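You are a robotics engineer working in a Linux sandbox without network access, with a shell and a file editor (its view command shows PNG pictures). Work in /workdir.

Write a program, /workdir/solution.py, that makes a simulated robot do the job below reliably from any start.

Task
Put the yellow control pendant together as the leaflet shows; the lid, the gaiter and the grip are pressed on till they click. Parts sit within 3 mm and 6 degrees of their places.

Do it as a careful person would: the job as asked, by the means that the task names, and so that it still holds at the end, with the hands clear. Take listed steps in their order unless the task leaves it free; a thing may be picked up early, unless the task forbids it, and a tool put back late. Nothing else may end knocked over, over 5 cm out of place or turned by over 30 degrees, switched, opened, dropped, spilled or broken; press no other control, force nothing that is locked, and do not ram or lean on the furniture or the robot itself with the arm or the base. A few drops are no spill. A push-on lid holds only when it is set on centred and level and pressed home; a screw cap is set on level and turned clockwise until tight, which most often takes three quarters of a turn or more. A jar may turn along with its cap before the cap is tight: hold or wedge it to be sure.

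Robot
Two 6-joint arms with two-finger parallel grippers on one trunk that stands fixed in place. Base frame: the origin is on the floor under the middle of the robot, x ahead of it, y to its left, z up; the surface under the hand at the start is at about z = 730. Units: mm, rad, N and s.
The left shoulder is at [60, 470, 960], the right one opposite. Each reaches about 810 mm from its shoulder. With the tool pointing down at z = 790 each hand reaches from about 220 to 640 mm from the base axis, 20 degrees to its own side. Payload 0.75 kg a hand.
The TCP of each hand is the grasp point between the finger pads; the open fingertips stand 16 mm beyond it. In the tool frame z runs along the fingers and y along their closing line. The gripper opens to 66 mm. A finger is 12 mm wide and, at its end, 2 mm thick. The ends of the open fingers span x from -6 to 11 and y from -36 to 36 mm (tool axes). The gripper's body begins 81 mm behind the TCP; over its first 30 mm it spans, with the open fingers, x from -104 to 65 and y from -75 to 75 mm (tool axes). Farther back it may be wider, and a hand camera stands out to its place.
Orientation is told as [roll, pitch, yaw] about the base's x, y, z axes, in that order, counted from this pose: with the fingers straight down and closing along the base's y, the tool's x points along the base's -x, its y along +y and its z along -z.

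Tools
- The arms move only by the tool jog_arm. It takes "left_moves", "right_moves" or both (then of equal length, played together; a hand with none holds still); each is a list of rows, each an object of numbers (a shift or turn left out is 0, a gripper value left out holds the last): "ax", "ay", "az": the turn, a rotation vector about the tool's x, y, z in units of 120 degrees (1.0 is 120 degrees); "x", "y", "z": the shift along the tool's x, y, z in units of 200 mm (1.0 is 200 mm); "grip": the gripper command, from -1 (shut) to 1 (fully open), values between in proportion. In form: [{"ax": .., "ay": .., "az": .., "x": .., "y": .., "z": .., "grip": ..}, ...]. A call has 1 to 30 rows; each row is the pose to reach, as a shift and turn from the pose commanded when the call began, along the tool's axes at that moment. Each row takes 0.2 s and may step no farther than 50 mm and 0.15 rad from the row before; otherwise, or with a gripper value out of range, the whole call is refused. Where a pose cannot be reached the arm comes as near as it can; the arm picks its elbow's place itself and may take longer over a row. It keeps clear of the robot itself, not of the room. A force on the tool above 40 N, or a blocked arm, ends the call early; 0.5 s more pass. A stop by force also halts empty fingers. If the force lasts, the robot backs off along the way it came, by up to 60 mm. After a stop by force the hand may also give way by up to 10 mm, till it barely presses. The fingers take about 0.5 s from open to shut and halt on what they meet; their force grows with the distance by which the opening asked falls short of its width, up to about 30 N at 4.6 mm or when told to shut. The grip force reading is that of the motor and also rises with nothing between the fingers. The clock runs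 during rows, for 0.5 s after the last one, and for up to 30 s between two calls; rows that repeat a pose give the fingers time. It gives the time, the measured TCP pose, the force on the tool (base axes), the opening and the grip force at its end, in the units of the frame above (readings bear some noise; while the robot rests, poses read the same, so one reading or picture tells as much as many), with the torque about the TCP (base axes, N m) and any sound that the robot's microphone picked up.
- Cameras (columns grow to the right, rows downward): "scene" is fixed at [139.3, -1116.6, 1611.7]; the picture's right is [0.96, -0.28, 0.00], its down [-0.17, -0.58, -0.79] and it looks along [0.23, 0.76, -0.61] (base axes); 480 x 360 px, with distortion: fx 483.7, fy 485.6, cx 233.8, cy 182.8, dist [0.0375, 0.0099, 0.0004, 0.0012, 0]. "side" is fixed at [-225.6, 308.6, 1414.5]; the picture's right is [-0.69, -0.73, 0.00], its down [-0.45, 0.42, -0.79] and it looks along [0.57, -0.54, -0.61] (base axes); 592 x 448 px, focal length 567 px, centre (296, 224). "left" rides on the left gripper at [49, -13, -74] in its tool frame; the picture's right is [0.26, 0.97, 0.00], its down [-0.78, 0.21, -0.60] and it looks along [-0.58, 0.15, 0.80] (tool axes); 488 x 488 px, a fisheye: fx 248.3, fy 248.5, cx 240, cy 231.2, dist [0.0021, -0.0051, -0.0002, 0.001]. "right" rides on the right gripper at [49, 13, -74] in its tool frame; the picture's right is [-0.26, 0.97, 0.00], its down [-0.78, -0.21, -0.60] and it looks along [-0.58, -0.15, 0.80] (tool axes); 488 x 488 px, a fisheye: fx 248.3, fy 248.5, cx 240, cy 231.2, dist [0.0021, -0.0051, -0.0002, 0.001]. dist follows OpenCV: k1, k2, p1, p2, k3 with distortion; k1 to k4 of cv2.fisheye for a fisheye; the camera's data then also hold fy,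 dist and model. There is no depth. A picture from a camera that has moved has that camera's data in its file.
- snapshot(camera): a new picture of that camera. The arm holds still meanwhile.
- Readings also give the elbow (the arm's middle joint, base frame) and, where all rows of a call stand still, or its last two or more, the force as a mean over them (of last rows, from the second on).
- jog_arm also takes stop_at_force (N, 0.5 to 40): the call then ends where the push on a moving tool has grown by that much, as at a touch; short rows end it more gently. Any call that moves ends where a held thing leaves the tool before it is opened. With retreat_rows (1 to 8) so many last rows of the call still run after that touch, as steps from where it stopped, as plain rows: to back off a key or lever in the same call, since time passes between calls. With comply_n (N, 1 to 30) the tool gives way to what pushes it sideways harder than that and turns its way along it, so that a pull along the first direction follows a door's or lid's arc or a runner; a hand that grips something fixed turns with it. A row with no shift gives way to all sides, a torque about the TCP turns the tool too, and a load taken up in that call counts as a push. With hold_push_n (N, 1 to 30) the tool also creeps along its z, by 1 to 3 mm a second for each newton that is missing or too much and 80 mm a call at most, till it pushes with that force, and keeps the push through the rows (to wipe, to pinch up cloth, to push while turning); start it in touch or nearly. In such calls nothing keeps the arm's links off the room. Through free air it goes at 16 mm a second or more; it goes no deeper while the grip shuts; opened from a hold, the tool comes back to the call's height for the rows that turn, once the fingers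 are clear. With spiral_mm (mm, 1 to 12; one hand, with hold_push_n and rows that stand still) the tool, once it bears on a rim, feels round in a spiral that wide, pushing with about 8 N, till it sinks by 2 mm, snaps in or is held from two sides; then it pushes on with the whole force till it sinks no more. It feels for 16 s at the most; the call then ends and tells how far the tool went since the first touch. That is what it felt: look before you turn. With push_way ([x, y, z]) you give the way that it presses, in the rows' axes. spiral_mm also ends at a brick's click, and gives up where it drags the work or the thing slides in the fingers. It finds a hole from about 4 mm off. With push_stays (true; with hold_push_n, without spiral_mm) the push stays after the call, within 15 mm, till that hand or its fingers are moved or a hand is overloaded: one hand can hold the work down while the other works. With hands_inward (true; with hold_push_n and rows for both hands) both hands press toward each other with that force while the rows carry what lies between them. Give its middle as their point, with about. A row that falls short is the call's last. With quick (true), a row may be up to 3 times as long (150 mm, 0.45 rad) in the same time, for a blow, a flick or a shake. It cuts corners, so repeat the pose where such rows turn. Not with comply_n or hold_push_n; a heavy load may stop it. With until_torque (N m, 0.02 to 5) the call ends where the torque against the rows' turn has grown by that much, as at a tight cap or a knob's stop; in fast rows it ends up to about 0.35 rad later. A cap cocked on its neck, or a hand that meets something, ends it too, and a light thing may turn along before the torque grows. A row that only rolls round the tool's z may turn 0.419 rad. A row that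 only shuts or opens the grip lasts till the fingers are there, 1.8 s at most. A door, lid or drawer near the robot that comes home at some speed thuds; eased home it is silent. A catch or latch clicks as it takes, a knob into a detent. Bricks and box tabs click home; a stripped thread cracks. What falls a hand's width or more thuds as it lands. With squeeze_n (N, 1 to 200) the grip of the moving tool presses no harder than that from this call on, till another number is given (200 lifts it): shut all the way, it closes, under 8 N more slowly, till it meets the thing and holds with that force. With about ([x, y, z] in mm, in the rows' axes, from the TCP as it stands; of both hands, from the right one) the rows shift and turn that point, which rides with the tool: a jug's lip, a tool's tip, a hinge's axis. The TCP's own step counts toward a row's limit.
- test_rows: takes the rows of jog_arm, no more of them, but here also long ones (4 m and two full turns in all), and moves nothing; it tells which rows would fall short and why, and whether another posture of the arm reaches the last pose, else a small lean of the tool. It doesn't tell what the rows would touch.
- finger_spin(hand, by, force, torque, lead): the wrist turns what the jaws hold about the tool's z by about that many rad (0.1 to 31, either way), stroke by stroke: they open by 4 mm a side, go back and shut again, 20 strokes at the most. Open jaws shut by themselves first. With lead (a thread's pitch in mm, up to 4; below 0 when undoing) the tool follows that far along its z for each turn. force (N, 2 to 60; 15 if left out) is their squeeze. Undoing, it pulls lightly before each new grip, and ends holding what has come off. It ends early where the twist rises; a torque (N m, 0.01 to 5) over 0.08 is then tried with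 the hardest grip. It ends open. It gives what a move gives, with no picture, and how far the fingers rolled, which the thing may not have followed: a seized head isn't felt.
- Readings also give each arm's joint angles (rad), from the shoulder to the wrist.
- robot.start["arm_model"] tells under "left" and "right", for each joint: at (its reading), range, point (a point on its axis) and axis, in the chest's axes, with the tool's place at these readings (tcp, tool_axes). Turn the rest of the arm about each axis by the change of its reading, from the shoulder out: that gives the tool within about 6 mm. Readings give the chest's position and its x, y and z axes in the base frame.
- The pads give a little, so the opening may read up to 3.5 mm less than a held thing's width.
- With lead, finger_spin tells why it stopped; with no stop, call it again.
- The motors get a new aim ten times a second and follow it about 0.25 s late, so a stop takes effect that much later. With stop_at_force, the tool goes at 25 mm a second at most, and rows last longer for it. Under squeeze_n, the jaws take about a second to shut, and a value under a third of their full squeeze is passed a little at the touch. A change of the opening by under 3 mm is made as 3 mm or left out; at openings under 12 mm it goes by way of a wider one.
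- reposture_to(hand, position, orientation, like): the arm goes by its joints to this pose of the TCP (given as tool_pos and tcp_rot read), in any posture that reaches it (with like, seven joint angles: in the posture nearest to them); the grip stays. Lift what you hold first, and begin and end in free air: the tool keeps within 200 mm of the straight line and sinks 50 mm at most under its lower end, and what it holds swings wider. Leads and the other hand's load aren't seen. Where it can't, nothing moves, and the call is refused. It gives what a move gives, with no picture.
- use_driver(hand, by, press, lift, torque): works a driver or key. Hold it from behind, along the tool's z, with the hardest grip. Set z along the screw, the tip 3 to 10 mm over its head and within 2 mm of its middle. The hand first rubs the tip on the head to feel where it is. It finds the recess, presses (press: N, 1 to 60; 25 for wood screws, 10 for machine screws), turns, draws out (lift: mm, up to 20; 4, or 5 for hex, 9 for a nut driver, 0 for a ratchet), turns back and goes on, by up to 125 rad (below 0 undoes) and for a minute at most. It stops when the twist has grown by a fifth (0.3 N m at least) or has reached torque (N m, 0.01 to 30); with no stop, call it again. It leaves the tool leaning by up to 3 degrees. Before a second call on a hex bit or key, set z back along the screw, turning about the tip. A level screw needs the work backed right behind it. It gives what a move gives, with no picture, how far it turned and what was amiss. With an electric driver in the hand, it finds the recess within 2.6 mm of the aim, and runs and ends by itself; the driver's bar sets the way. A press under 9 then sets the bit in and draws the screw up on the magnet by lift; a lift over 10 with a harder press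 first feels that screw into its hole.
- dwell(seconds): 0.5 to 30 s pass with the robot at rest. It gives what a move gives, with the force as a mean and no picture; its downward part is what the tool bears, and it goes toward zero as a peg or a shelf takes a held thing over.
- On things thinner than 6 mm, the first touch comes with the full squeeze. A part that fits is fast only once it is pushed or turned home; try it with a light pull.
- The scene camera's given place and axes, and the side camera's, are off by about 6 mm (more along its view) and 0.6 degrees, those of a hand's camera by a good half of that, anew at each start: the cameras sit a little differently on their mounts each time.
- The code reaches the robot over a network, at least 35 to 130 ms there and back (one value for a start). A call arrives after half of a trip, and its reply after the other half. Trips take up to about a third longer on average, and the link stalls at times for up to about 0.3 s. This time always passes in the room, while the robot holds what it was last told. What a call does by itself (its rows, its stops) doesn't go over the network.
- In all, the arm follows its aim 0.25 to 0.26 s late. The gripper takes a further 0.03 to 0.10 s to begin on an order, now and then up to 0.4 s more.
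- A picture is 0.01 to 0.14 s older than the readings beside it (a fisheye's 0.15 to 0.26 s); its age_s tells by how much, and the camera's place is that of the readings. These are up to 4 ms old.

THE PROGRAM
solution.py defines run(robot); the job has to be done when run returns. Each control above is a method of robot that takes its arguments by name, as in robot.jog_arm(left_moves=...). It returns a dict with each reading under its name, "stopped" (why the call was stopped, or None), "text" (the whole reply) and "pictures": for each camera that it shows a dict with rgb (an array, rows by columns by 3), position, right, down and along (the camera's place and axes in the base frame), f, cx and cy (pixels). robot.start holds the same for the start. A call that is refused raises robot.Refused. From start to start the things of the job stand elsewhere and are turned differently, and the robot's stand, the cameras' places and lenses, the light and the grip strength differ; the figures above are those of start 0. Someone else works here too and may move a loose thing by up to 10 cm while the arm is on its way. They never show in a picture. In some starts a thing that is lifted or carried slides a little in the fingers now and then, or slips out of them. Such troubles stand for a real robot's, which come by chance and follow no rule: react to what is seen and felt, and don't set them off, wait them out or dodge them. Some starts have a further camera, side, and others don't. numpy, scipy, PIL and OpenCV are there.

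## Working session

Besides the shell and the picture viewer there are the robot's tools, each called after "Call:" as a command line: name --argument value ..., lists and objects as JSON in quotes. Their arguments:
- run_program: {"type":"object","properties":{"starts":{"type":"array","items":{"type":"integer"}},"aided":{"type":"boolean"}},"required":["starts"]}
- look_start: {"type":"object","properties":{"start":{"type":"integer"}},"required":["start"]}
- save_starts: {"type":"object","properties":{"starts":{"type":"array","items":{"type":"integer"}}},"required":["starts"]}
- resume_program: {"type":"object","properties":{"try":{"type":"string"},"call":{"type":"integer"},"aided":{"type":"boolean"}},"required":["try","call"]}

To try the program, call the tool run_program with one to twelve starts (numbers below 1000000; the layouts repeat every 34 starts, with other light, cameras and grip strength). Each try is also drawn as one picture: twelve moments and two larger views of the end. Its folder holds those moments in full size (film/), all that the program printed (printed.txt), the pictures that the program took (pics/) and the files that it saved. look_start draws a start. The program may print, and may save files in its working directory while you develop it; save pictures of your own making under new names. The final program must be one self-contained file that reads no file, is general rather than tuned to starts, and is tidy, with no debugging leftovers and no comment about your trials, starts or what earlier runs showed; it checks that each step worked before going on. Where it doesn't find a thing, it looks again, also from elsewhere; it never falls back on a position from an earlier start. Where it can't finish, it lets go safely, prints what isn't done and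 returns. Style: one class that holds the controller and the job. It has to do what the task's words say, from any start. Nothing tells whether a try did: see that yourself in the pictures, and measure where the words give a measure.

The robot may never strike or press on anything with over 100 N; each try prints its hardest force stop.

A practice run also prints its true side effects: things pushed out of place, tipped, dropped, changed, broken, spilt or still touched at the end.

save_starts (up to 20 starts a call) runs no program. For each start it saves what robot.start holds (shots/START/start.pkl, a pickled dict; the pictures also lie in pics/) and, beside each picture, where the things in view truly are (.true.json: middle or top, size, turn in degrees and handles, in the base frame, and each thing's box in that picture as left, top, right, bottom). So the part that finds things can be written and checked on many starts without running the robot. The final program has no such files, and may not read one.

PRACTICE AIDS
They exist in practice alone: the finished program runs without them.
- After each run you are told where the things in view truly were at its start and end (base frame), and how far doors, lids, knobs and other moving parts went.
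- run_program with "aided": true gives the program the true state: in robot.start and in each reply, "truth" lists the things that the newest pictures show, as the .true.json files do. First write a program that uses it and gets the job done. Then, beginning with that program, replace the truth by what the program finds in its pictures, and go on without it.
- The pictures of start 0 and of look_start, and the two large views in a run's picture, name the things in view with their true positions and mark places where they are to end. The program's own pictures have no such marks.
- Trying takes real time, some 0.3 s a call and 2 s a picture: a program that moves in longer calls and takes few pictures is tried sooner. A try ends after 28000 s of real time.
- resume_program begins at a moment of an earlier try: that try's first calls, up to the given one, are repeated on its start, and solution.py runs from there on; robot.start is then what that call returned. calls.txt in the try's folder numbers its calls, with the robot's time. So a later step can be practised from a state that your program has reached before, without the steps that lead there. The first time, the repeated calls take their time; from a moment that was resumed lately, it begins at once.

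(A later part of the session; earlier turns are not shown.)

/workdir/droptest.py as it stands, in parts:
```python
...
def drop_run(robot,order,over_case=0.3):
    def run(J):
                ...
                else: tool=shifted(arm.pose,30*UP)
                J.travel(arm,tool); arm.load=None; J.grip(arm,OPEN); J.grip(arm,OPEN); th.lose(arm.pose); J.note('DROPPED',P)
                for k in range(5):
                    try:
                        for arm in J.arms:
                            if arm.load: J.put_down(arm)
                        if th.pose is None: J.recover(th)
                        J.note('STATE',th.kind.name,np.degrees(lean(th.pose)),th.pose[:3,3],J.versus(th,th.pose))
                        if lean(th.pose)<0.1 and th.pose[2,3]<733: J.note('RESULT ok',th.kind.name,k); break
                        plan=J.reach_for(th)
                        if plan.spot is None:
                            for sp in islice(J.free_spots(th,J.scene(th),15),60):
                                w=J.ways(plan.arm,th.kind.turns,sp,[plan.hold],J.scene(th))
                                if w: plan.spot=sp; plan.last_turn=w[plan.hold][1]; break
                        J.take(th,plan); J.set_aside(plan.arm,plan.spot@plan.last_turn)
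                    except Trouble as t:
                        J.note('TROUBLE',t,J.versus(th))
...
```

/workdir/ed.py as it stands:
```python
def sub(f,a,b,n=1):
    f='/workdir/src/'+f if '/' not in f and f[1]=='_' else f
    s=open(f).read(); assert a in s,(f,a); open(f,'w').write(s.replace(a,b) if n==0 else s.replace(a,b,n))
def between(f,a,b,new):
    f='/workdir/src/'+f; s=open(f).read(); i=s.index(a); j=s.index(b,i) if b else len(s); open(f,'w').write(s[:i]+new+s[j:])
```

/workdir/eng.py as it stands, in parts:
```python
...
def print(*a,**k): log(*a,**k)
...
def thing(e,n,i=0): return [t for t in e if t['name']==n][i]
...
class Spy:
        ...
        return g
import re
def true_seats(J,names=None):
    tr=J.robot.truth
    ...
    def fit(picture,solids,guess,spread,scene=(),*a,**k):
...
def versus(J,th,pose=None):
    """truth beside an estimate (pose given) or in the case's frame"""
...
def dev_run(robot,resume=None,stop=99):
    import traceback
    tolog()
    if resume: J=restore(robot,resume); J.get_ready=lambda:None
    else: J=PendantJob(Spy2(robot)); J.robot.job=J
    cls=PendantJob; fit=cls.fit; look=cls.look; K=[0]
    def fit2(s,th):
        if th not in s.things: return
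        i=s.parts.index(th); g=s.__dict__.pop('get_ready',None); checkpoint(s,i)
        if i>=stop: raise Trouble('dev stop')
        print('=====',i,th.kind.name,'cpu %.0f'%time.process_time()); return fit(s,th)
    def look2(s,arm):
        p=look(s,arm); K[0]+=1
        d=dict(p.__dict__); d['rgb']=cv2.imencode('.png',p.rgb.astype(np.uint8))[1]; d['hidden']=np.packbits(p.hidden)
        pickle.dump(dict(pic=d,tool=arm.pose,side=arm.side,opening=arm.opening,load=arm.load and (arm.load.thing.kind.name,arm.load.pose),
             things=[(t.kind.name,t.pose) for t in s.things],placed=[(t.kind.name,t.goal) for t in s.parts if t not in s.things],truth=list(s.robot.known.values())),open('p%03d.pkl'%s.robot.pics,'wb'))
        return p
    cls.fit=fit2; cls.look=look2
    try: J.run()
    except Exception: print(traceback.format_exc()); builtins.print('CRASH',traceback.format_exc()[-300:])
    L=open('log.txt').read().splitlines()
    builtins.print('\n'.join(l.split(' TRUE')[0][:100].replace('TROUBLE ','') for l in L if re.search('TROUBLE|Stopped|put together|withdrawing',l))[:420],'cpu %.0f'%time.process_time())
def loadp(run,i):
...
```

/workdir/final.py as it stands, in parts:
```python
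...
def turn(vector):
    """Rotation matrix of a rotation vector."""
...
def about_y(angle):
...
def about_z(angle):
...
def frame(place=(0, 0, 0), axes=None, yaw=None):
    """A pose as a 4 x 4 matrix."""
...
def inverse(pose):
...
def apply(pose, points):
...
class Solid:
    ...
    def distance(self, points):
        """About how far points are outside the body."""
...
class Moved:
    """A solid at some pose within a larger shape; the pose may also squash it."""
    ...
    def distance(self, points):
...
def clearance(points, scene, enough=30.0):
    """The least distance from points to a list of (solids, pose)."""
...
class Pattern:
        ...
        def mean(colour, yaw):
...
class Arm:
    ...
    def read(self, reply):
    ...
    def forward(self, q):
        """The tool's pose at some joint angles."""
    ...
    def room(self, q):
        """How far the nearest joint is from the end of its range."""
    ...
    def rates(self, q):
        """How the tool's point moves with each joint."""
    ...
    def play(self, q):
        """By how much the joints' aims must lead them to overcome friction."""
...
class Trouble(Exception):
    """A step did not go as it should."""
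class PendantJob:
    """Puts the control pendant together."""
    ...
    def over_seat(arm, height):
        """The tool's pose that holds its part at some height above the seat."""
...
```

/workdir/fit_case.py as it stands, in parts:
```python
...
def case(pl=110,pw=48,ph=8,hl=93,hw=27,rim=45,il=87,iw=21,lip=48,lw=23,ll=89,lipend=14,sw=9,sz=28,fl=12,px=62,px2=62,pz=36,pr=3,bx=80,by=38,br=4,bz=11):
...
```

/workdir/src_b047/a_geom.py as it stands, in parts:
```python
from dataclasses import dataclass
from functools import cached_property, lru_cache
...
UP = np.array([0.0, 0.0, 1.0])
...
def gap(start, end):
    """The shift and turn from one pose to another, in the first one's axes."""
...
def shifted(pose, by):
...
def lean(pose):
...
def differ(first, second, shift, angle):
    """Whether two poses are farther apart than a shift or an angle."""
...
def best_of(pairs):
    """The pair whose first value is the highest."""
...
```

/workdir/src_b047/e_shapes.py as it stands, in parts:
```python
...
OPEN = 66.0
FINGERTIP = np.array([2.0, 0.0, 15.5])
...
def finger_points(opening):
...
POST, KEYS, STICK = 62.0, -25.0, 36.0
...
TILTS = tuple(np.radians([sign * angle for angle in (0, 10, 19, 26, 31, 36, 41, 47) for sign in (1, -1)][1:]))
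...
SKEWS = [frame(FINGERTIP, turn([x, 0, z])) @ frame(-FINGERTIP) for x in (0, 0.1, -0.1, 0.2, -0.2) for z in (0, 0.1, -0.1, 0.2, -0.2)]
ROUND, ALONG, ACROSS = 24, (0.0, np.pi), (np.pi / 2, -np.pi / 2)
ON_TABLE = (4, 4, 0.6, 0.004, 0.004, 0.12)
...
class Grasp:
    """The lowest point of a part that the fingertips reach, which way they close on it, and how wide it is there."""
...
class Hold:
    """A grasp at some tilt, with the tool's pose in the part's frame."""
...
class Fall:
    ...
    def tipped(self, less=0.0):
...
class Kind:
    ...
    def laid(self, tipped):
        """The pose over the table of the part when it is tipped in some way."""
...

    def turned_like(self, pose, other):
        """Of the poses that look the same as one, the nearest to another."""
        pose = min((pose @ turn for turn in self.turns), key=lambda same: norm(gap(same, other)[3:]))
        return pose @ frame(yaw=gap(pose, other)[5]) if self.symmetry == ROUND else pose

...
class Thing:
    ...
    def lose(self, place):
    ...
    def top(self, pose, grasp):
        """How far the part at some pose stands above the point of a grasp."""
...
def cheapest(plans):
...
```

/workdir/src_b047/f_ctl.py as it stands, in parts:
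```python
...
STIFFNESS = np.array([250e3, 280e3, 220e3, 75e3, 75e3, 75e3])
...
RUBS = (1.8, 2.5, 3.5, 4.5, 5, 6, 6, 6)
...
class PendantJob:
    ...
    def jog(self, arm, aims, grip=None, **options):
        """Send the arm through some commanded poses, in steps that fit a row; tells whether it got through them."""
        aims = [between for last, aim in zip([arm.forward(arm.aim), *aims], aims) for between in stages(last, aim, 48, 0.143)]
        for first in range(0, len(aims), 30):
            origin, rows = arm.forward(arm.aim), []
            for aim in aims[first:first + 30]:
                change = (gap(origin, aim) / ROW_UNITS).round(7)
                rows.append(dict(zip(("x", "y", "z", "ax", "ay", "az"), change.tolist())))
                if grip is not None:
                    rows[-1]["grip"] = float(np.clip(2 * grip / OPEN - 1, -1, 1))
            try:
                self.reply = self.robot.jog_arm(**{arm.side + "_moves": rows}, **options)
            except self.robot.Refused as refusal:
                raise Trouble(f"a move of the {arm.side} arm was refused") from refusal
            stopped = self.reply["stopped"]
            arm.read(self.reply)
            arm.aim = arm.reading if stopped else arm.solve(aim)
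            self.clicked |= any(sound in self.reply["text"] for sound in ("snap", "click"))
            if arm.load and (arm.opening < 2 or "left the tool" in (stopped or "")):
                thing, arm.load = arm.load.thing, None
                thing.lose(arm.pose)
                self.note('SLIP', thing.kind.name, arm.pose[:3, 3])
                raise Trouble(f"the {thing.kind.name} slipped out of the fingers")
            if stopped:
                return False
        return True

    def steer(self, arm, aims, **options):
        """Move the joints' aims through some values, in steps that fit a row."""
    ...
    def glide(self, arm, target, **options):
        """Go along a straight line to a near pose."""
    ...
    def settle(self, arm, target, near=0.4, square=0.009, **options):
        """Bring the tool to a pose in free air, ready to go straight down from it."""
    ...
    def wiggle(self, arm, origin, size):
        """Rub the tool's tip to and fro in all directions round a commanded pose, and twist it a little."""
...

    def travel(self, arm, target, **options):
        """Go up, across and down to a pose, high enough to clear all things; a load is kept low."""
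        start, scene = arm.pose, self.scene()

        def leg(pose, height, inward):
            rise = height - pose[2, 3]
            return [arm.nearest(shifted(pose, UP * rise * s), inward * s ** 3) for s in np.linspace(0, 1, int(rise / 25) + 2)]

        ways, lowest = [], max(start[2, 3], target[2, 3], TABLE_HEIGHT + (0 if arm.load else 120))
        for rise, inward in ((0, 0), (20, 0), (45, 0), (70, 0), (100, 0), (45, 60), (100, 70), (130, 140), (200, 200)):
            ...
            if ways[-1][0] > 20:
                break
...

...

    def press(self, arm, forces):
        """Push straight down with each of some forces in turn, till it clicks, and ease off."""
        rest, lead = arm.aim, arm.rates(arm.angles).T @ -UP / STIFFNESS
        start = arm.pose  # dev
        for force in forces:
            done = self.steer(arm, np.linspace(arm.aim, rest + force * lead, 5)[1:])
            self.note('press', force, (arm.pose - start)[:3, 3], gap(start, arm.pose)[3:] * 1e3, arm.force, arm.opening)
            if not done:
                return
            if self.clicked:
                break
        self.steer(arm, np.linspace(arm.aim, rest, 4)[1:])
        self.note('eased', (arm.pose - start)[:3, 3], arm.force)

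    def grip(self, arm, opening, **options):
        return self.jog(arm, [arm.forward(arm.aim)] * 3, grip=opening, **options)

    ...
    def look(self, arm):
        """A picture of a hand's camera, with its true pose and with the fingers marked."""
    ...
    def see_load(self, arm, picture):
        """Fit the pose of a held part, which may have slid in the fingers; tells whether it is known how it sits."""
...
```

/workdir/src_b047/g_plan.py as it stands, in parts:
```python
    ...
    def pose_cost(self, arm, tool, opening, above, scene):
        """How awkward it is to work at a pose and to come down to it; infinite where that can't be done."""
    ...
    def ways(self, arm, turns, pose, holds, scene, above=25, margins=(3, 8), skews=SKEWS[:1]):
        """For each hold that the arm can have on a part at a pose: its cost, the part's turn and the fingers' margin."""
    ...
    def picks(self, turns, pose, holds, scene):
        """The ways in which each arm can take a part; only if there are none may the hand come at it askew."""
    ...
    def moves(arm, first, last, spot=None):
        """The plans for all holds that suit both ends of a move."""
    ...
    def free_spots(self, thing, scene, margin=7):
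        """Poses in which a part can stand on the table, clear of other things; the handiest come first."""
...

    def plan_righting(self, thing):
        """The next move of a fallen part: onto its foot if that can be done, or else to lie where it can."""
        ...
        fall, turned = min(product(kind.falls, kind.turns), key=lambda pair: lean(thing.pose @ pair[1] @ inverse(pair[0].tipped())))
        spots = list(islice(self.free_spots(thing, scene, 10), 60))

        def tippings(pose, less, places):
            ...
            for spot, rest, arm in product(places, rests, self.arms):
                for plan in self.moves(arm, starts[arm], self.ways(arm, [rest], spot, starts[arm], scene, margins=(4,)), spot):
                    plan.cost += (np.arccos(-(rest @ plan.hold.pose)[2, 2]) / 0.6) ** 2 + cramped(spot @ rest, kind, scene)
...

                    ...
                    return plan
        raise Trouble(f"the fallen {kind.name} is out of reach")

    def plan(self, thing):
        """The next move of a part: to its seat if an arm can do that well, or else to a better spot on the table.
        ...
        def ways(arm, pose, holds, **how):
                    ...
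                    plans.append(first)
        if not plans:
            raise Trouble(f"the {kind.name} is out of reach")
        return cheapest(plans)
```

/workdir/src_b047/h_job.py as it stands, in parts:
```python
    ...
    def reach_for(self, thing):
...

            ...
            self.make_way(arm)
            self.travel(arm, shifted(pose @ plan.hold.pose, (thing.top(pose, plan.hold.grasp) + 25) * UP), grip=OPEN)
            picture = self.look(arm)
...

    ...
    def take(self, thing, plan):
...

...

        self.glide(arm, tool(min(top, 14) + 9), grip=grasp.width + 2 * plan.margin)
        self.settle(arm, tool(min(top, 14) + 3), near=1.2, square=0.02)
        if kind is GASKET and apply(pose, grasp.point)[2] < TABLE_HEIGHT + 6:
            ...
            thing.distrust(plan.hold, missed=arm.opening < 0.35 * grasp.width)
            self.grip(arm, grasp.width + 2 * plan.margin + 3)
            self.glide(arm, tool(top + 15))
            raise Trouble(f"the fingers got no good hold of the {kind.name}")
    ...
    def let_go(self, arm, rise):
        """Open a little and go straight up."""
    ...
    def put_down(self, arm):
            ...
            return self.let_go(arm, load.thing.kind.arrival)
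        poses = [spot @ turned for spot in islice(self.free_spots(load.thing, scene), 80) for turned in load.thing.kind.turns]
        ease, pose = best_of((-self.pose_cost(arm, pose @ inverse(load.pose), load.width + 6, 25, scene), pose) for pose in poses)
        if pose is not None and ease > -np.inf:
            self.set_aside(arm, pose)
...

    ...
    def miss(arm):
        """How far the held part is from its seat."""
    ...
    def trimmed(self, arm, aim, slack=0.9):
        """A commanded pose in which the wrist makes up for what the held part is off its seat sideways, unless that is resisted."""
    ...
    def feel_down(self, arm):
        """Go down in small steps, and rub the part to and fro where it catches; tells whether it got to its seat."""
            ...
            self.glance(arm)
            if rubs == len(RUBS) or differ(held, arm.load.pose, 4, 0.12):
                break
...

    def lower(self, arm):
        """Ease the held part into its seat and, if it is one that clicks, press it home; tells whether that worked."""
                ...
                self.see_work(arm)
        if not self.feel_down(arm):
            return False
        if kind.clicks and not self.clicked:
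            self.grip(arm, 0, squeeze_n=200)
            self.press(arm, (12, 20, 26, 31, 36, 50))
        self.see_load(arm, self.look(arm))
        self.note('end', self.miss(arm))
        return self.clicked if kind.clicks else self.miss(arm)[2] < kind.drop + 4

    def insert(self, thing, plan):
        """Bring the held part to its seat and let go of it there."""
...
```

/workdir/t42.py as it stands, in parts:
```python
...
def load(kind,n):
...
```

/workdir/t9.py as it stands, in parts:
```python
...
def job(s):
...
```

```bash
cd /workdir && cat > e1.py <<'E'
from ed import *
sub('e_shapes.py','''    def turned_like(self, pose, other):''','''    def loose_holds(self, pose):
        """Holds about the middle of a small part from all sides, however it lies; the narrowest are the best."""
        holds, floor = [], (self.points @ pose[2, :3]).min()
        for yaw, sway, tilt in product(np.arange(24) * np.pi / 12, SWAYS, TILTS) if np.ptp(self.points, axis=0).max() < 52 else ():
            axes = pose[:3, :3].T @ about_z(yaw) @ turn([sway, 0, 0]) @ about_y(tilt) @ TOOL_DOWN
            points = self.points @ axes
            middle, width = axes @ (points.min(0) + points.max(0)) / 2, np.ptp(points[:, 1])
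            tool = frame(middle, axes) @ frame(3 * UP - FINGERTIP)
            if width < OPEN - 8 and (apply(tool, finger_points(round(width + 5))) @ pose[2, :3]).min() > floor + 0.5:
                holds.append(Hold(Grasp(middle, yaw, width, seats=False), tool, width / 3 + tilt ** 2 + 3 * sway ** 2))
        return holds

    def turned_like(self, pose, other):''')
sub('e_shapes.py','''ROUND, ALONG, ACROSS =''','''SWAYS = (0, 0.15, -0.15, 0.3, -0.3, 0.45, -0.45)
ROUND, ALONG, ACROSS =''')
sub('g_plan.py','''    def plan_righting(self, thing):''','''    def plan_rescue(self, thing):
        """A move that brings a part, just as it lies, from where none of its usual holds fits to a free spot."""
        kind, scene = thing.kind, self.scene(thing)
        holds, lying = kind.loose_holds(thing.pose), kind.laid(frame(axes=thing.pose[:3, :3]))
        rests = [frame(yaw=k * np.pi / 3) @ lying for k in range(6)]
        for arm in self.arms:
            starts = self.ways(arm, [frame()], thing.pose, holds, scene, 15, (2.5,))
            best = sorted(starts, key=lambda hold: hold.cost + starts[hold][0])[:8]
            for spot in islice(self.free_spots(thing, scene, 14), 40) if best else ():
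                plans = self.moves(arm, starts, self.ways(arm, rests, spot, best, scene, margins=(4,)), spot)
                if plans:
                    return cheapest(plans)
        raise Trouble(f"the {kind.name} is out of reach")

    def plan_righting(self, thing):''')
sub('g_plan.py','''        raise Trouble(f"the fallen {kind.name} is out of reach")''','''        return self.plan_rescue(thing)''')
sub('g_plan.py','''        if not plans:
            raise Trouble(f"the {kind.name} is out of reach")
        return cheapest(plans)''','''        return cheapest(plans) if plans else self.plan_rescue(thing)''')
sub('g_plan.py','''        for plan in self.moves(arm, starts[arm]''','''        for plan in self.moves(arm, starts[arm]''') if 0 else 0
E
python e1.py; cat > t45.py <<'E'
# coverage of holds for small parts fallen inside the case
from t9 import *
rng=np.random.default_rng(int(sys.argv[1])); N=int(sys.argv[2]); res=[]
for n in range(N):
    s=int(rng.integers(34)); J=job(s); i=int(rng.choice([0,1,2,2,3,3]))
    for p in J.parts[:i]:
        J.case.solids += [Moved(solid, inverse(J.case.pose) @ p.goal) for solid in p.solids]; J.things.remove(p)
    p=J.parts[i]; k=p.kind
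    while 1:
        up=rng.random()<.3; tip=frame() if up else k.falls[rng.integers(len(k.falls))].tipped()
        T0=frame(yaw=rng.uniform(0,6.3))@k.laid(tip); c=apply(T0,[0,0,k.height/2])
        x=p.seat[0,3]*(1 if i>1 else .8)+rng.normal()*18; y=rng.uniform(-15,15)
        pose=J.case.pose@frame([x-c[0],y-c[1],16.05])@T0
        if abs(x)<85 and clearance(apply(pose,k.bulk),[(J.case.solids,J.case.pose)])>-0.01 and min(sol.distance(apply(inverse(pose)@J.case.pose,[[sx*POST,0,z] for sx in(-1,1) for z in (18,24,30)])).min() for sol in k.solids)>2.5: break
    p.pose=pose; t0=time.time()
    try: pl=J.plan(p); r='%s %s w%.0f %.1f'%(pl.arm.side[0],'loose' if isinstance(pl.hold.grasp.point,np.ndarray) else 'usual',pl.hold.grasp.width,pl.cost)
    except Trouble as e: r='XXX'
    res.append(r!='XXX'); print(s,k.name[:4],'up' if up else 'ly',np.round([x,y]),r,'%.0fs'%(time.time()-t0),flush=True)
print(np.mean(res))
E
(timeout 550 python t45.py 1 24 > o0.txt &  timeout 550 python t45.py 2 24 > o1.txt; wait); paste o0.txt o1.txt | column -t -s$'\t'
```

```text
bash: column: command not found
```

```bash
cd /workdir && paste o0.txt o1.txt | sed -E 's/ +/ /g'
```

```text
16 damp ly [-52. 1.] XXX 96s	28 slot up [28. 3.] r usual w24 1.6 7s
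2 slot up [-53. -12.] XXX 3s	27 damp ly [72. 5.] XXX 32s
12 damp ly [-50. -5.] XXX 34s	12 damp up [-59. 12.] r usual w16 1.2 8s
32 damp up [-30. -7.] r usual w16 1.1 2s	29 damp ly [42. -2.] r usual w16 4.3 1s
10 slot up [-57. -11.] r usual w24 3.3 8s	16 damp ly [43. 6.] r loose w16 6.3 108s
4 damp up [-47. -6.] r usual w16 2.4 27s	21 damp ly [-59. 10.] r usual w16 4.4 0s
21 damp up [46. -3.] r usual w16 1.4 25s	15 damp up [-50. -12.] r usual w16 3.1 61s
32 slot up [76. -4.] XXX 3s	9 damp ly [-30. 2.] r loose w13 4.3 72s
29 damp ly [-72. 7.] XXX 74s	3 slot ly [-41. 4.] r usual w15 1.0 1s
30 damp ly [-46. 3.] r loose w13 5.3 84s	20 damp ly [-48. -7.] XXX 67s
8 damp ly [ 13. -11.] r loose w19 6.9 78s	6 slot ly [ 54. -10.] r loose w22 7.9 40s
12 slot ly [53. 11.] r loose w17 7.1 82s	10 slot ly [41. -5.] r usual w24 1.5 2s
13 slot up [43. 7.] r usual w24 2.2 4s	2 damp ly [63. 12.] r loose w13 5.4 53s
18 damp up [-58. -13.] XXX 18s	7 damp up [44. 3.] r usual w16 1.3 6s
	27 damp ly [75. 3.] XXX 54s
	19 damp up [-73. -4.] XXX 27s
	24 slot up [-21. -0.] r usual w15 2.1 1s
	5 slot ly [49. 4.] r usual w15 4.0 2s
	27 slot ly [-46. -2.] r usual w15 2.0 2s
```

```bash
cd /workdir && cat > e1.py <<'E'
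from ed import *
between('e_shapes.py','    def loose_holds','    def turned_like','''    def loose_holds(self, pose, depth):
        """Holds that reach so far past the middle of a small part, from all sides and however it lies; narrow ones are best."""
        holds, floor = [], (self.points @ pose[2, :3]).min()
        for yaw, sway, tilt in product(np.arange(24) * np.pi / 12, SWAYS, TILTS) if np.ptp(self.points, axis=0).max() < 52 else ():
            axes = pose[:3, :3].T @ about_z(yaw) @ turn([sway, 0, 0]) @ about_y(tilt) @ TOOL_DOWN
            points = self.points @ axes
            middle, width = axes @ (points.min(0) + points.max(0)) / 2, np.ptp(points[:, 1])
            tool = frame(middle, axes) @ frame(depth * UP - FINGERTIP)
            if width < OPEN - 8 and (apply(tool, finger_points(round(width + 5))) @ pose[2, :3]).min() > floor + 0.5:
                holds.append(Hold(Grasp(middle, yaw, width, seats=False), tool, width / 3 + tilt ** 2 + 3 * sway ** 2))
        return holds

''')
between('g_plan.py','        holds, lying = kind.loose','        raise Trouble(f"the {kind.name} is out','''        rests = [frame(yaw=k * np.pi / 3) @ kind.laid(frame(axes=thing.pose[:3, :3])) for k in range(6)]
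        for (depth, margin), arm in product(((3, 2.5), (0.5, 1.5), (-1.5, 1)), self.arms):
            starts = self.ways(arm, [frame()], thing.pose, kind.loose_holds(thing.pose, depth), scene, 15, (margin,))
            best = sorted(starts, key=lambda hold: hold.cost + starts[hold][0])[:8]
            self.note('rescue', depth, arm.side, len(starts))
            for spot in islice(self.free_spots(thing, scene, 14), 40) if best else ():
                plans = self.moves(arm, starts, self.ways(arm, rests, spot, best, scene, margins=(4,)), spot)
                if plans:
                    return cheapest(plans)
''')
sub('g_plan.py','''        spots = list(islice(self.free_spots(thing, scene, 10), 60))
''','''        if not any(self.picks([turned], thing.pose, fall.holds, scene).values()):
            return self.plan_rescue(thing)
        spots = list(islice(self.free_spots(thing, scene, 10), 60))
''')
sub('/workdir/t45.py',"J=job(s);","J=job(s); L=[]; J.note=lambda *a:L.append(a[1:]);")
sub('/workdir/t45.py',"'%.0fs'%(time.time()-t0),","'%.0fs'%(time.time()-t0),L[-1:],")
E
python e1.py; (timeout 560 python t45.py 1 24 > o0.txt &  timeout 560 python t45.py 2 24 > o1.txt; wait); paste o0.txt o1.txt | sed -E 's/ +/ /g'
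```

```text
16 damp ly [-52. 1.] r loose w18 7.3 5s [(0.5, 'right', 2)]	28 slot up [28. 3.] r usual w24 1.6 7s []
2 slot up [-53. -12.] r loose w29 12.8 5s [(-1.5, 'right', 1)]	27 damp ly [72. 5.] r loose w14 6.1 5s [(-1.5, 'right', 1)]
12 damp ly [-50. -5.] r loose w19 7.8 4s [(0.5, 'right', 2)]	12 damp up [-59. 12.] r usual w16 1.2 7s []
32 damp up [-30. -7.] r usual w16 1.1 2s []	29 damp ly [42. -2.] r usual w16 4.3 1s []
10 slot up [-57. -11.] r usual w24 3.3 8s []	16 damp ly [43. 6.] r loose w16 6.3 3s [(3, 'right', 16)]
4 damp up [-47. -6.] r usual w16 2.4 27s []	21 damp ly [-59. 10.] r usual w16 4.4 0s []
21 damp up [46. -3.] r usual w16 1.4 24s []	15 damp up [-50. -12.] r usual w16 3.1 58s []
32 slot up [76. -4.] XXX 7s [(-1.5, 'left', 0)]	9 damp ly [-30. 2.] r loose w13 4.3 2s [(3, 'right', 52)]
29 damp ly [-72. 7.] r loose w14 5.7 6s [(-1.5, 'right', 2)]	3 slot ly [-41. 4.] r usual w15 1.0 1s []
30 damp ly [-46. 3.] r loose w13 5.3 2s [(3, 'right', 4)]	20 damp ly [-48. -7.] r loose w18 7.6 3s [(0.5, 'right', 1)]
8 damp ly [ 13. -11.] r loose w19 6.9 2s [(3, 'right', 15)]	6 slot ly [ 54. -10.] r loose w22 7.9 3s [(3, 'right', 26)]
12 slot ly [53. 11.] r loose w17 7.1 4s [(3, 'right', 20)]	10 slot ly [41. -5.] r usual w24 1.5 2s []
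13 slot up [43. 7.] r usual w24 2.2 4s []	2 damp ly [63. 12.] r loose w13 5.4 2s [(3, 'right', 8)]
18 damp up [-58. -13.] XXX 21s [(-1.5, 'left', 0)]	7 damp up [44. 3.] r usual w16 1.3 6s []
6 slot ly [ 56. -10.] r loose w21 7.4 3s [(3, 'right', 29)]	27 damp ly [75. 3.] r loose w14 5.8 5s [(-1.5, 'right', 6)]
31 damp up [58. 13.] r usual w16 0.8 2s []	19 damp up [-73. -4.] XXX 31s [(-1.5, 'left', 0)]
0 slot ly [-78. 2.] r loose w17 6.7 9s [(-1.5, 'right', 4)]	24 slot up [-21. -0.] r usual w15 2.1 1s []
18 damp up [-37. 4.] r usual w16 0.7 2s []	5 slot ly [49. 4.] r usual w15 4.0 3s []
32 slot ly [-43. -0.] r usual w15 4.0 2s []	27 slot ly [-46. -2.] r usual w15 2.0 3s []
12 damp ly [-46. -13.] r loose w17 6.8 5s [(0.5, 'right', 1)]	0 damp up [-15. 9.] r usual w16 0.1 3s []
3 damp ly [ 53. -10.] l usual w16 4.3 6s []	16 damp ly [41. 3.] r usual w16 1.8 6s []
11 damp up [-72. 10.] XXX 25s [(-1.5, 'left', 0)]	20 damp ly [73. 1.] r loose w14 5.6 4s [(0.5, 'right', 4)]
31 damp ly [-44. -9.] r loose w17 6.6 2s [(3, 'right', 3)]	1 slot ly [49. -8.] r loose w29 10.5 2s [(3, 'right', 8)]
22 damp ly [-50. -1.] r loose w16 6.2 8s [(-1.5, 'right', 7)]	27 damp ly [42. 9.] r loose w16 6.3 1s [(3, 'right', 9)]
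0.875	0.9583333333333334
```

```bash
cd /workdir && cat > e1.py <<'E'
from ed import *
sub('f_ctl.py','''            self.clicked |= any(sound in self.reply["text"] for sound in ("snap", "click"))
            if arm.load and (arm.opening < 2 or "left the tool" in (stopped or "")):
                thing, arm.load = arm.load.thing, None
                thing.lose(arm.pose)
                self.note('SLIP', thing.kind.name, arm.pose[:3, 3])
''','''            for sound in re.findall(r"\\b(snap|click|pop)", self.reply["text"]):
                self.clicked = sound != "pop"
            if arm.load and (arm.opening < 2 or "left the tool" in (stopped or "")):
                thing, place = arm.load.thing, arm.pose
                self.note('SLIP', thing.kind.name, arm.pose[:3, 3])
                self.let_go(arm, 30)
                thing.lose(place)
''')
sub('a_geom.py','from dataclasses','import re\nfrom dataclasses')
between('f_ctl.py','    def press(self','    def grip(self','''    def press(self, arm, forces):
        """Push straight down with each of some forces in turn and ease off again; tells whether it clicked."""
        rest, lead = arm.aim, arm.rates(arm.angles).T @ -UP / STIFFNESS
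        start = arm.pose  # dev
        for force in forces:
            done = self.steer(arm, np.linspace(arm.aim, rest + force * lead, 5)[1:])
            self.note('press', force, (arm.pose - start)[:3, 3], gap(start, arm.pose)[3:] * 1e3, arm.force, arm.opening)
            if self.clicked or not done:
                break
        clicked = self.clicked
        if done:
            self.steer(arm, np.linspace(arm.aim, rest, 4)[1:])
        self.note('eased', (arm.pose - start)[:3, 3], arm.force)
        return clicked

''')
sub('f_ctl.py','''SIGHT = ''','''PRESSES = (12, 20, 26, 31, 35, 50)
SIGHT = ''')
between('h_job.py','        if not self.feel_down(arm):','    def insert(','''        if not self.feel_down(arm):
            return False
        if kind.clicks:
            return self.clicked or self.press_home(arm)
        self.see_load(arm, self.look(arm))
        self.note('end', self.miss(arm))
        return self.miss(arm)[2] < kind.drop + 4

''')
sub('h_job.py','''    def lower(self, arm):''','''    def press_home(self, arm):
        """Press the held part on till it clicks; while it won't, rub it about, and at last press harder."""
        self.grip(arm, 0, squeeze_n=200)
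        for rub, forces in ((0, PRESSES[:-1]), (RUBS[0], PRESSES[:-1]), (RUBS[1], PRESSES)):
            if rub:
                self.wiggle(arm, self.trimmed(arm, arm.forward(arm.aim)), rub)
                self.note('rubbed', self.miss(arm), arm.force)
            if self.clicked or self.press(arm, forces):
                return True
        return False

    def lower(self, arm):''')
sub('h_job.py','''            if rubs == len(RUBS) or differ(held, arm.load.pose, 4, 0.12):''','''            if rubs == len(RUBS) or arm.force[2] > 20 or differ(held, arm.load.pose, 4, 0.12):''')
# headroom
sub('f_ctl.py','''    def travel(self''','''    def headroom(self, tool, opening, least, room):
        """How high over a pose, from some height on, the fingers first have so much room."""
        points, scene = apply(tool, finger_points(round(opening))), self.scene()
        return next((rise for rise in np.arange(least, least + 45, 3) if clearance(points + rise * UP, scene, room) >= room), least)

    def travel(self''')
sub('h_job.py','''            self.travel(arm, shifted(pose @ plan.hold.pose, (thing.top(pose, plan.hold.grasp) + 25) * UP), grip=OPEN)''',
'''            tool = pose @ plan.hold.pose
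            self.travel(arm, shifted(tool, self.headroom(tool, OPEN, thing.top(pose, plan.hold.grasp) + 25, 9) * UP), grip=OPEN)''')
sub('h_job.py','''        self.glide(arm, tool(min(top, 14) + 9), grip=grasp.width + 2 * plan.margin)
        self.settle(arm, tool(min(top, 14) + 3), near=1.2, square=0.02)''','''        opening = grasp.width + 2 * plan.margin
        ready = self.headroom(tool(0), opening, min(top, 14) + 3, 2.5)
        self.glide(arm, tool(ready + 6), grip=opening)
        self.settle(arm, tool(ready), near=min(1.2, plan.margin / 2), square=0.02)''')
sub('h_job.py','''            self.grip(arm, grasp.width + 2 * plan.margin + 3)
            self.glide(arm, tool(top + 15))''','''            self.grip(arm, opening + 3)
            self.glide(arm, tool(max(top, ready) + 15))''')
between('h_job.py','        poses = [spot @ turned for spot','        if pose is not None and ease','''        kind, held = load.thing.kind, arm.pose @ load.pose
        rests = kind.turns if lean(held) < 0.9 else kind.laid_like(held)
        poses = [spot @ rest for spot in islice(self.free_spots(load.thing, scene), 80) for rest in rests]
        ease, pose = best_of((-self.pose_cost(arm, pose @ inverse(load.pose), load.width + 6, 25, scene), pose) for pose in poses)
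''')
sub('e_shapes.py','''    def loose_holds(''','''    def laid_like(self, pose):
        """Poses over the table, in several directions, in which the part is tipped as it is in some pose."""
        return [self.laid(frame(axes=pose[:3, :3], yaw=k * np.pi / 3)) for k in range(6)]

    def loose_holds(''')
sub('g_plan.py','''        rests = [frame(yaw=k * np.pi / 3) @ kind.laid(frame(axes=thing.pose[:3, :3])) for k in range(6)]
''','')
sub('g_plan.py','self.ways(arm, rests, spot, best,','self.ways(arm, kind.laid_like(thing.pose), spot, best,')
E
python e1.py; grep -n "=====\|CHECKP" runs/047_start225/log.txt; sed -n '/def put_down/,/return load.thing.lose/p' src/h_job.py
```

```text
79:CHECKPOINT 0 call 45
80:===== 0 slot grommet cpu 23
131:CHECKPOINT 1 call 94
132:===== 1 slot grommet cpu 26
180:CHECKPOINT 2 call 150
181:===== 2 damper ring cpu 28
    def put_down(self, arm):
        """Get rid of a held part safely, at the best free spot."""
        load, scene = arm.load, self.scene()
        if self.threaded(arm):
            return self.let_go(arm, load.thing.kind.arrival)
        kind, held = load.thing.kind, arm.pose @ load.pose
        rests = kind.turns if lean(held) < 0.9 else kind.laid_like(held)
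        poses = [spot @ rest for spot in islice(self.free_spots(load.thing, scene), 80) for rest in rests]
        ease, pose = best_of((-self.pose_cost(arm, pose @ inverse(load.pose), load.width + 6, 25, scene), pose) for pose in poses)
        if pose is not None and ease > -np.inf:
            self.set_aside(arm, pose)
        else:
            self.slide(arm, (TABLE_HEIGHT - apply(arm.pose @ load.pose, load.thing.kind.points)[:, 2].min()) * UP, stop_at_force=15)
            self.let_go(arm, load.thing.kind.height + 15)
        return load.thing.lose(load.thing.pose)
```

```bash
cd /workdir && cat > solution.py <<'E'
import sys; sys.path.insert(0,'/workdir')
from eng import *
import eng
_r=eng.restore
def restore2(robot,f):
    J=_r(robot,f); J.robot.n=168; J.robot.pics=37; a=J.right; J.reply=robot.start
    print(robot.start['text'][:600]); print(sorted(robot.start))
    for b in J.arms: b.read(robot.start)
    a.aim=a.reading
    def st(tag): print(tag,a.pose[:3,3],'slack',(a.aim-a.reading-a.sag(a.reading))/a.play(a.reading),a.force,a.opening)
    st('stop'); J.grip(a,23); st('open'); P=a.pose
    J.glide(a,shifted(a.pose,30*UP)); st('up'); J.glide(a,shifted(a.pose,30*UP)); st('up');J.glide(a,shifted(a.pose,-20*UP)); st('down')
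    J.parts[2].lose(P); return J
eng.restore=restore2
def run(robot): dev_run(robot,'/workdir/runs/047_start225/ck_2.pkl',3)
E
```

```text
(no output)
```

Call:
resume_program --try "047_start225" --call 168 --aided true

```text
start 225: the program ran to its end; ended at 529 s after 118 calls; force stops 0; side effects: none; picture: runs/048_start225/film.png
truly, at the start (base frame, mm): pendant case middle [520.0, -110.0, 754.0], turned -90.0 degrees; slot grommet middle [376.0, -104.0, 739.0], turned -94.0 degrees; damper ring middle [620.0, -131.0, 736.0], turned 168.0 degrees; slot grommet middle [500.0, -315.0, 739.0], turned 152.0 degrees; damper ring middle [598.0, -315.0, 736.0], turned 144.0 degrees; joystick board middle [503.0, 126.0, 779.0], turned -106.0 degrees; rubber keypad middle [628.0, -207.0, 744.0], turned -69.0 degrees; lid gasket middle [590.0, 137.0, 744.0], turned -102.0 degrees; clamp collar middle [379.0, -160.0, 734.0], turned -100.0 degrees; pendant lid middle [368.0, 128.0, 738.0], turned -88.0 degrees; stick gaiter middle [530.0, -395.0, 747.0], turned 179.0 degrees; stick grip middle [489.0, -270.0, 743.0], turned -13.0 degrees; wooden board rest middle [553.0, 146.0, 736.0], turned -102.0 degrees
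truly, at the end (base frame, mm): pendant case middle [519.0, -110.0, 754.0], turned -89.0 degrees; slot grommet middle [520.0, -201.0, 765.0], turned -89.0 degrees; damper ring middle [518.0, -49.0, 752.0], turned 110.0 degrees; slot grommet middle [518.0, -20.0, 765.0], turned 91.0 degrees; damper ring middle [598.0, -315.0, 736.0], turned 144.0 degrees; joystick board middle [503.0, 126.0, 779.0], turned -106.0 degrees; rubber keypad middle [628.0, -207.0, 744.0], turned -69.0 degrees; lid gasket middle [590.0, 137.0, 744.0], turned -102.0 degrees; clamp collar middle [379.0, -160.0, 734.0], turned -100.0 degrees; pendant lid middle [368.0, 128.0, 738.0], turned -88.0 degrees; stick gaiter middle [530.0, -395.0, 747.0], turned 179.0 degrees; stick grip middle [489.0, -270.0, 743.0], turned -13.0 degrees; wooden board rest middle [553.0, 146.0, 736.0], turned -102.0 degrees
[428.6] the damper ring slipped out of the fingers
Stopped: dev stop. Not fitted: damper ring, joystick board, keypad, gasket, lid, gaiter, collar, gri cpu 19
```

```bash
cd /workdir && cat runs/048_start225/log.txt | grep -v "^   pic" | sed -E 's/ +/ /g' | cut -c1-260 | head -90
```

```text
time: 293.6
left_tool_pos: [329.9, 307.2, 947.5]
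left_tcp_rot: [0.047, -0.019, -0.037]
left_ft_force: [0.1, 0.8, 0.9]
left_moment: [-0.02, -0.01, 0.02]
left_grip_width: 66.0
left_grasp_force: 0.1
left_joint angles: [0.574, -0.065, 0.0, 2.033, -0.054, 1.182, 0.559]
left_elbow: [94.0, 448.0, 1263.0]
right_tool_pos: [511.1, -48.3, 799.1]
right_tcp_rot: [-0.024, 0.449, 3.115]
right_ft_force: [0.5, 1.0, 0.4]
right_moment: [-0.02, 0.04, -0.01]
right_grip_width: 0.0
right_grasp_force: 11.5
right_joint angles: [0.855, 0.934, 0.0, 1.016, -0.415, 0.916, -2.056]
right_elbow: [241.0, -261.2, 1090.2]
right
['arm_model', 'chest axes', 'chest position', 'left_elbow', 'left_ft_force', 'left_grasp_force', 'left_grip_width', 'left_joint angles', 'left_moment', 'left_tcp_rot', 'left_tool_pos', 'pictures', "right joints allow a turn about the tool's z of", 'right_elbow
stop [513.32 -52.83 797.5 ] slack [0. 1.72 1.12 0. 0. 0. ] [0.5 1. 0.4] 0.0
open [513.42 -53.03 797.31] slack [-0.01 1.79 0.72 0.76 0.97 -0.41] [0.08 0.03 0.05] 23.1
up [515.34 -51.3 838.57] slack [ 0.12 0.33 -1.11 1.34 1.68 -1.78] [ 0.5 0.8 -1.4] 23.1
up [516.87 -49.96 879.75] slack [ 0.28 0.24 -0.82 1.02 1.32 -1.95] [ 0.5 0.2 -0.7] 23.1
down [517.72 -49.15 869.67] slack [ 0.25 2.44 -0.01 -0.15 0.96 1.17] [-0.3 -0.4 0.9] 23.1
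CHECKPOINT 2 call 172
===== 2 damper ring cpu 1
[298.9] travel right [ 536.63 -112.78 839.39] 1 30.0
 MOVED damper ring [620.0, -131.0, 736.0] 168.0 0 -> [511.0, -51.0, 753.0] 117.0 90
[307.2] travel right [489.89 -26.64 821.11] 1 30.0
[313.1] travel right [514.77 -80.23 825.75] 1 30.0
[317.0] examine damper ring 0.659 err [ 2. -4. -2.] yaw 1 tilt 95/90
[317.0] rescue 3 right 0
[317.0] rescue 3 left 0
[317.0] rescue 0.5 right 4
[317.0] travel right [346.1 -49.67 928.41] 1 30.0
[324.9] PLAN damper ring right 7.68 [-0. 0. 5.85] 17.1 17.2 (array([355. , -24.95]), 95)
[324.9] travel right [512.35 -60.28 801.82] 1 30.0
[332.8] locate damper ring 0.674 0.674 [ 0.72 -0.8 -1.66 -0.07 14.29 -1.26]
 WIDTH 186 right 54.1 -> 36.1 0.0 t 335.3
 WIDTH 187 right 36.1 -> 21.1 0.0 t 337.7
[353.4] at grasp [ 3.05 -0.14 4.23] [ 0.7 -1.5 3.1]
[356.1] closed 13.4 6.2 [2.05 0.86 4.12] [2.79 1.71 2.24]
[357.5] load 0.39 True [ -4.01 4.82 1.23 -140.05 -46.65 -28.02] 13.2
[357.5] travel right [353.1 -29.95 776.15] 3 30.0
[363.4] load 0.287 False [ 0.06 0.12 0.16 -1.16 1.09 -0.27] 13.2
[370.6] aside [0.21 4. 4.35] [-2.2 -2.4 8.2]
[373.3] travel right [346.1 -49.67 928.41] 1 30.0
 MOVED damper ring [355.0, -25.0, 757.0] -8.0 82 -> [356.0, -25.0, 737.0] -14.0 90
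[377.3] suspect damper ring 0.971 0.783 err [ 2. -3. 1.] yaw -6 tilt 90/90
[377.3] travel right [390.79 -74.83 804.66] 1 30.0
[382.0] travel right [335.86 2.29 811.2 ] 1 30.0
[387.9] travel right [359.8 -62.6 817.78] 1 30.0
[392.1] examine damper ring 0.904 err [ 1. -4. 1.] yaw 2 tilt 90/90
[392.1] travel right [358.17 -25.69 928.41] 1 30.0
[398.8] PLAN damper ring left 1.74 (0, 0, 6) 16 36.0 (array([367. , -0.95]), 18)
[398.8] travel right [ 330. -330. 950.] 1 30.0
[401.8] travel left [359.21 -20.15 781.25] 1 30.0
[406.8] locate damper ring 0.757 0.757 [ 0.65 0.63 -0.38 -0.25 -42.87 0. ]
[419.6] at grasp [ 0.48 0.25 -0.04] [-2.3 1.8 0.8]
[422.4] closed 13.4 4.9 [ 1.17 -0.45 -0.32] [-1.43 1.55 1.23]
[423.9] load 0.749 True [-0.05 10.02 1.26 90.21 0.43 0.31] 13.4
[423.9] travel left [370. -0.9 770.3] 3 20.8
 STOP 230 stopped in row 6 (left hand): the held thing left the tool; the commanded pose is now the measured one
 WIDTH 230 left 13.4 -> 0.4 0.2 t 425.9
[425.9] SLIP damper ring [343.11 0.78 793.12]
[428.6] TROUBLE the damper ring slipped out of the fingers TRUE [ -25.8 -162.5 12.1] yaw -1 tilt 90 at [355.0, -25.0, 764.0]
[428.6] travel left [329.07 23.02 930.81] 1 30.0
[432.9] suspect damper ring 0.949 0.911 err [-21. 5. -28.] yaw 0 tilt 0/90
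[432.9] travel left [330. 300. 950.] 1 30.0
[437.0] travel right [368.99 -58.44 796.63] 1 30.0
[441.0] travel right [310.04 15.66 803.17] 1 30.0
[447.0] travel right [337.39 -47.87 809.75] 1 30.0
[451.5] examine damper ring 0.935 err [-21. 6. -27.] yaw -0 tilt 0/90
[451.5] PLAN damper ring right 0.0793 (0, 0, 3.5) 16 19.0 None
[451.5] travel right [333.95 -24.6 783.3 ] 1 30.0
[462.6] locate damper ring 0.939 0.939 [ 0.23 -0.66 0.33 -0.21 -0.15 -0.03]
 WIDTH 245 right 52.6 -> 37.8 0.0 t 464.7
 WIDTH 246 right 37.8 -> 31.7 0.1 t 467.0
[470.5] at grasp [ 0.46 -0.11 1.77] [-0.5 -0.5 0.4]
[471.5] at grasp [-0.05 -0.51 -0.82] [-0.9 -1.9 1.6]
[473.9] closed 14.3 4.9 [-0.15 -0.11 -2.03] [-1.01 -1.7 0.85]
[475.2] load 0.933 True [ 0.07 0.1 0.2 8.58 0.12 -0.09] 14.3
[475.2] travel right [514.1 -53.54 806.93] 2 26.9
[485.7] load 0.905 True [-0.18 0.08 0.24 -2.99 -0.79 0.7 ] 14.3
[485.7] locate case 0.807 0.807 [ 0.84 0.32 0.22 2.51 0.43 11.09]
[502.0] load 0.838 True [-0.07 0.09 -0.02 -1.8 -0.59 0.7 ] 14.3
[502.0] locate case 0.806 0.806 [ 0.36 -0.21 -0.4 0.73 1.61 0.63]
[502.0] lined up [ 0.1 0.15 30.43] [ 2.34 -0.25 0.1 ]
[503.1] down 28.5 [ 0.1 0.35 30.13] [0. 0.3 0.3] 14.3
[504.1] step 1.1 [ 0.3 0.65 28.23] [-0.5 -0.3 0.9] 14.3 [2.1 0.85 0.63]
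```

```bash
cd /workdir && cat > droptest2.py <<'E'
from eng import *
import eng,os
def drop_run(robot,parts,times,stop=99,resume=None):
    """drops each listed part over the case, a little off its seat"""
    rng=np.random.default_rng(int(os.getcwd().split('start')[-1].split('_')[0])); count={}
    line_up=PendantJob.line_up; fit=PendantJob.fit
    def line_up2(J,arm):
        th=arm.load.thing; i=J.parts.index(th); k=th.kind
        if i in parts and count.get(i,0)<times:
            count[i]=count.get(i,0)+1
            off=about_z(rng.uniform(0,6.3))[:,0]*rng.uniform(2,7)
            if i<2: off=off-J.case.pose[:3,0]*np.sign(th.seat[0,3])*rng.uniform(0,14)
            if i in(2,3): off=off*1.3
            h=rng.uniform(k.hover,k.arrival+5)
            if k in(LID,GASKET) and h<68: off=off*.3
            if k is KEYPAD: off=off*.6
            if k is GAITER: off=off*.7
            J.glide(arm,shifted(J.over_seat(arm,h),off)); P=arm.pose; J.note('DROPPED',k.name,J.miss(arm))
            w=arm.load.width; arm.load=None; J.grip(arm,min(OPEN,w+20)); J.glide(arm,shifted(arm.pose,30*UP)); th.lose(P)
            raise Trouble('test drop')
        return line_up(J,arm)
    def fit2(J,th):
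        try: fit(J,th); J.note('RESULT ok',th.kind.name)
        except Trouble as t:
            J.note('RESULT FAIL',th.kind.name,t,J.versus(th))
            if J.parts.index(th) in (4,7) or 'dev' in str(t): raise
    PendantJob.line_up=line_up2; PendantJob.fit=fit2
    dev_run(robot,resume,stop)
E
cat > solution.py <<'E'
import sys,os; sys.path.insert(0,'/workdir')
from droptest2 import *
def run(robot):
    s=int(os.getcwd().split('start')[-1].split('_')[0])
    if s%2: drop_run(robot,(0,1,2,3),2,4)
    else: drop_run(robot,range(4,11),1)
E
sed -i "s/if re.search('TROUBLE|Stopped|put together|withdrawing',l))\[:420\]/if re.search('TROUBLE|Stopped|put together|withdrawing|RESULT FAIL',l) and 'test drop' not in l)[:420]/" eng.py; grep -n "test drop" eng.py | head -2; cat runs/048_start225/printed.txt | head -5; ls runs/048_start225 | head -3
```

```text
217:    builtins.print('\n'.join(l.split(' TRUE')[0][:100].replace('TROUBLE ','') for l in L if re.search('TROUBLE|Stopped|put together|withdrawing|RESULT FAIL',l) and 'test drop' not in l)[:420],'cpu %.0f'%time.process_time())
[428.6] the damper ring slipped out of the fingers
Stopped: dev stop. Not fitted: damper ring, joystick board, keypad, gasket, lid, gaiter, collar, gri cpu 19
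calls.txt
ck_2.pkl
ck_3.pkl
```

```bash
cd /workdir && python - <<'E'
from ed import *
sub('/workdir/droptest2.py',"rng=np.random.default_rng(int(os.getcwd().split('start')[-1].split('_')[0]))","rng=np.random.default_rng(seed(robot))")
sub('/workdir/droptest2.py',"def drop_run(","def seed(robot): return int(np.asarray(robot.start['pictures']['scene']['rgb'],np.int64).sum()%100003)\ndef drop_run(")
E
cat > solution.py <<'E'
import sys,os; sys.path.insert(0,'/workdir')
from droptest2 import *
def run(robot):
    if seed(robot)%5<2: drop_run(robot,(0,1,2,3),2,4)
    else: drop_run(robot,range(4,11),1)
E
```

```text
(no output)
```

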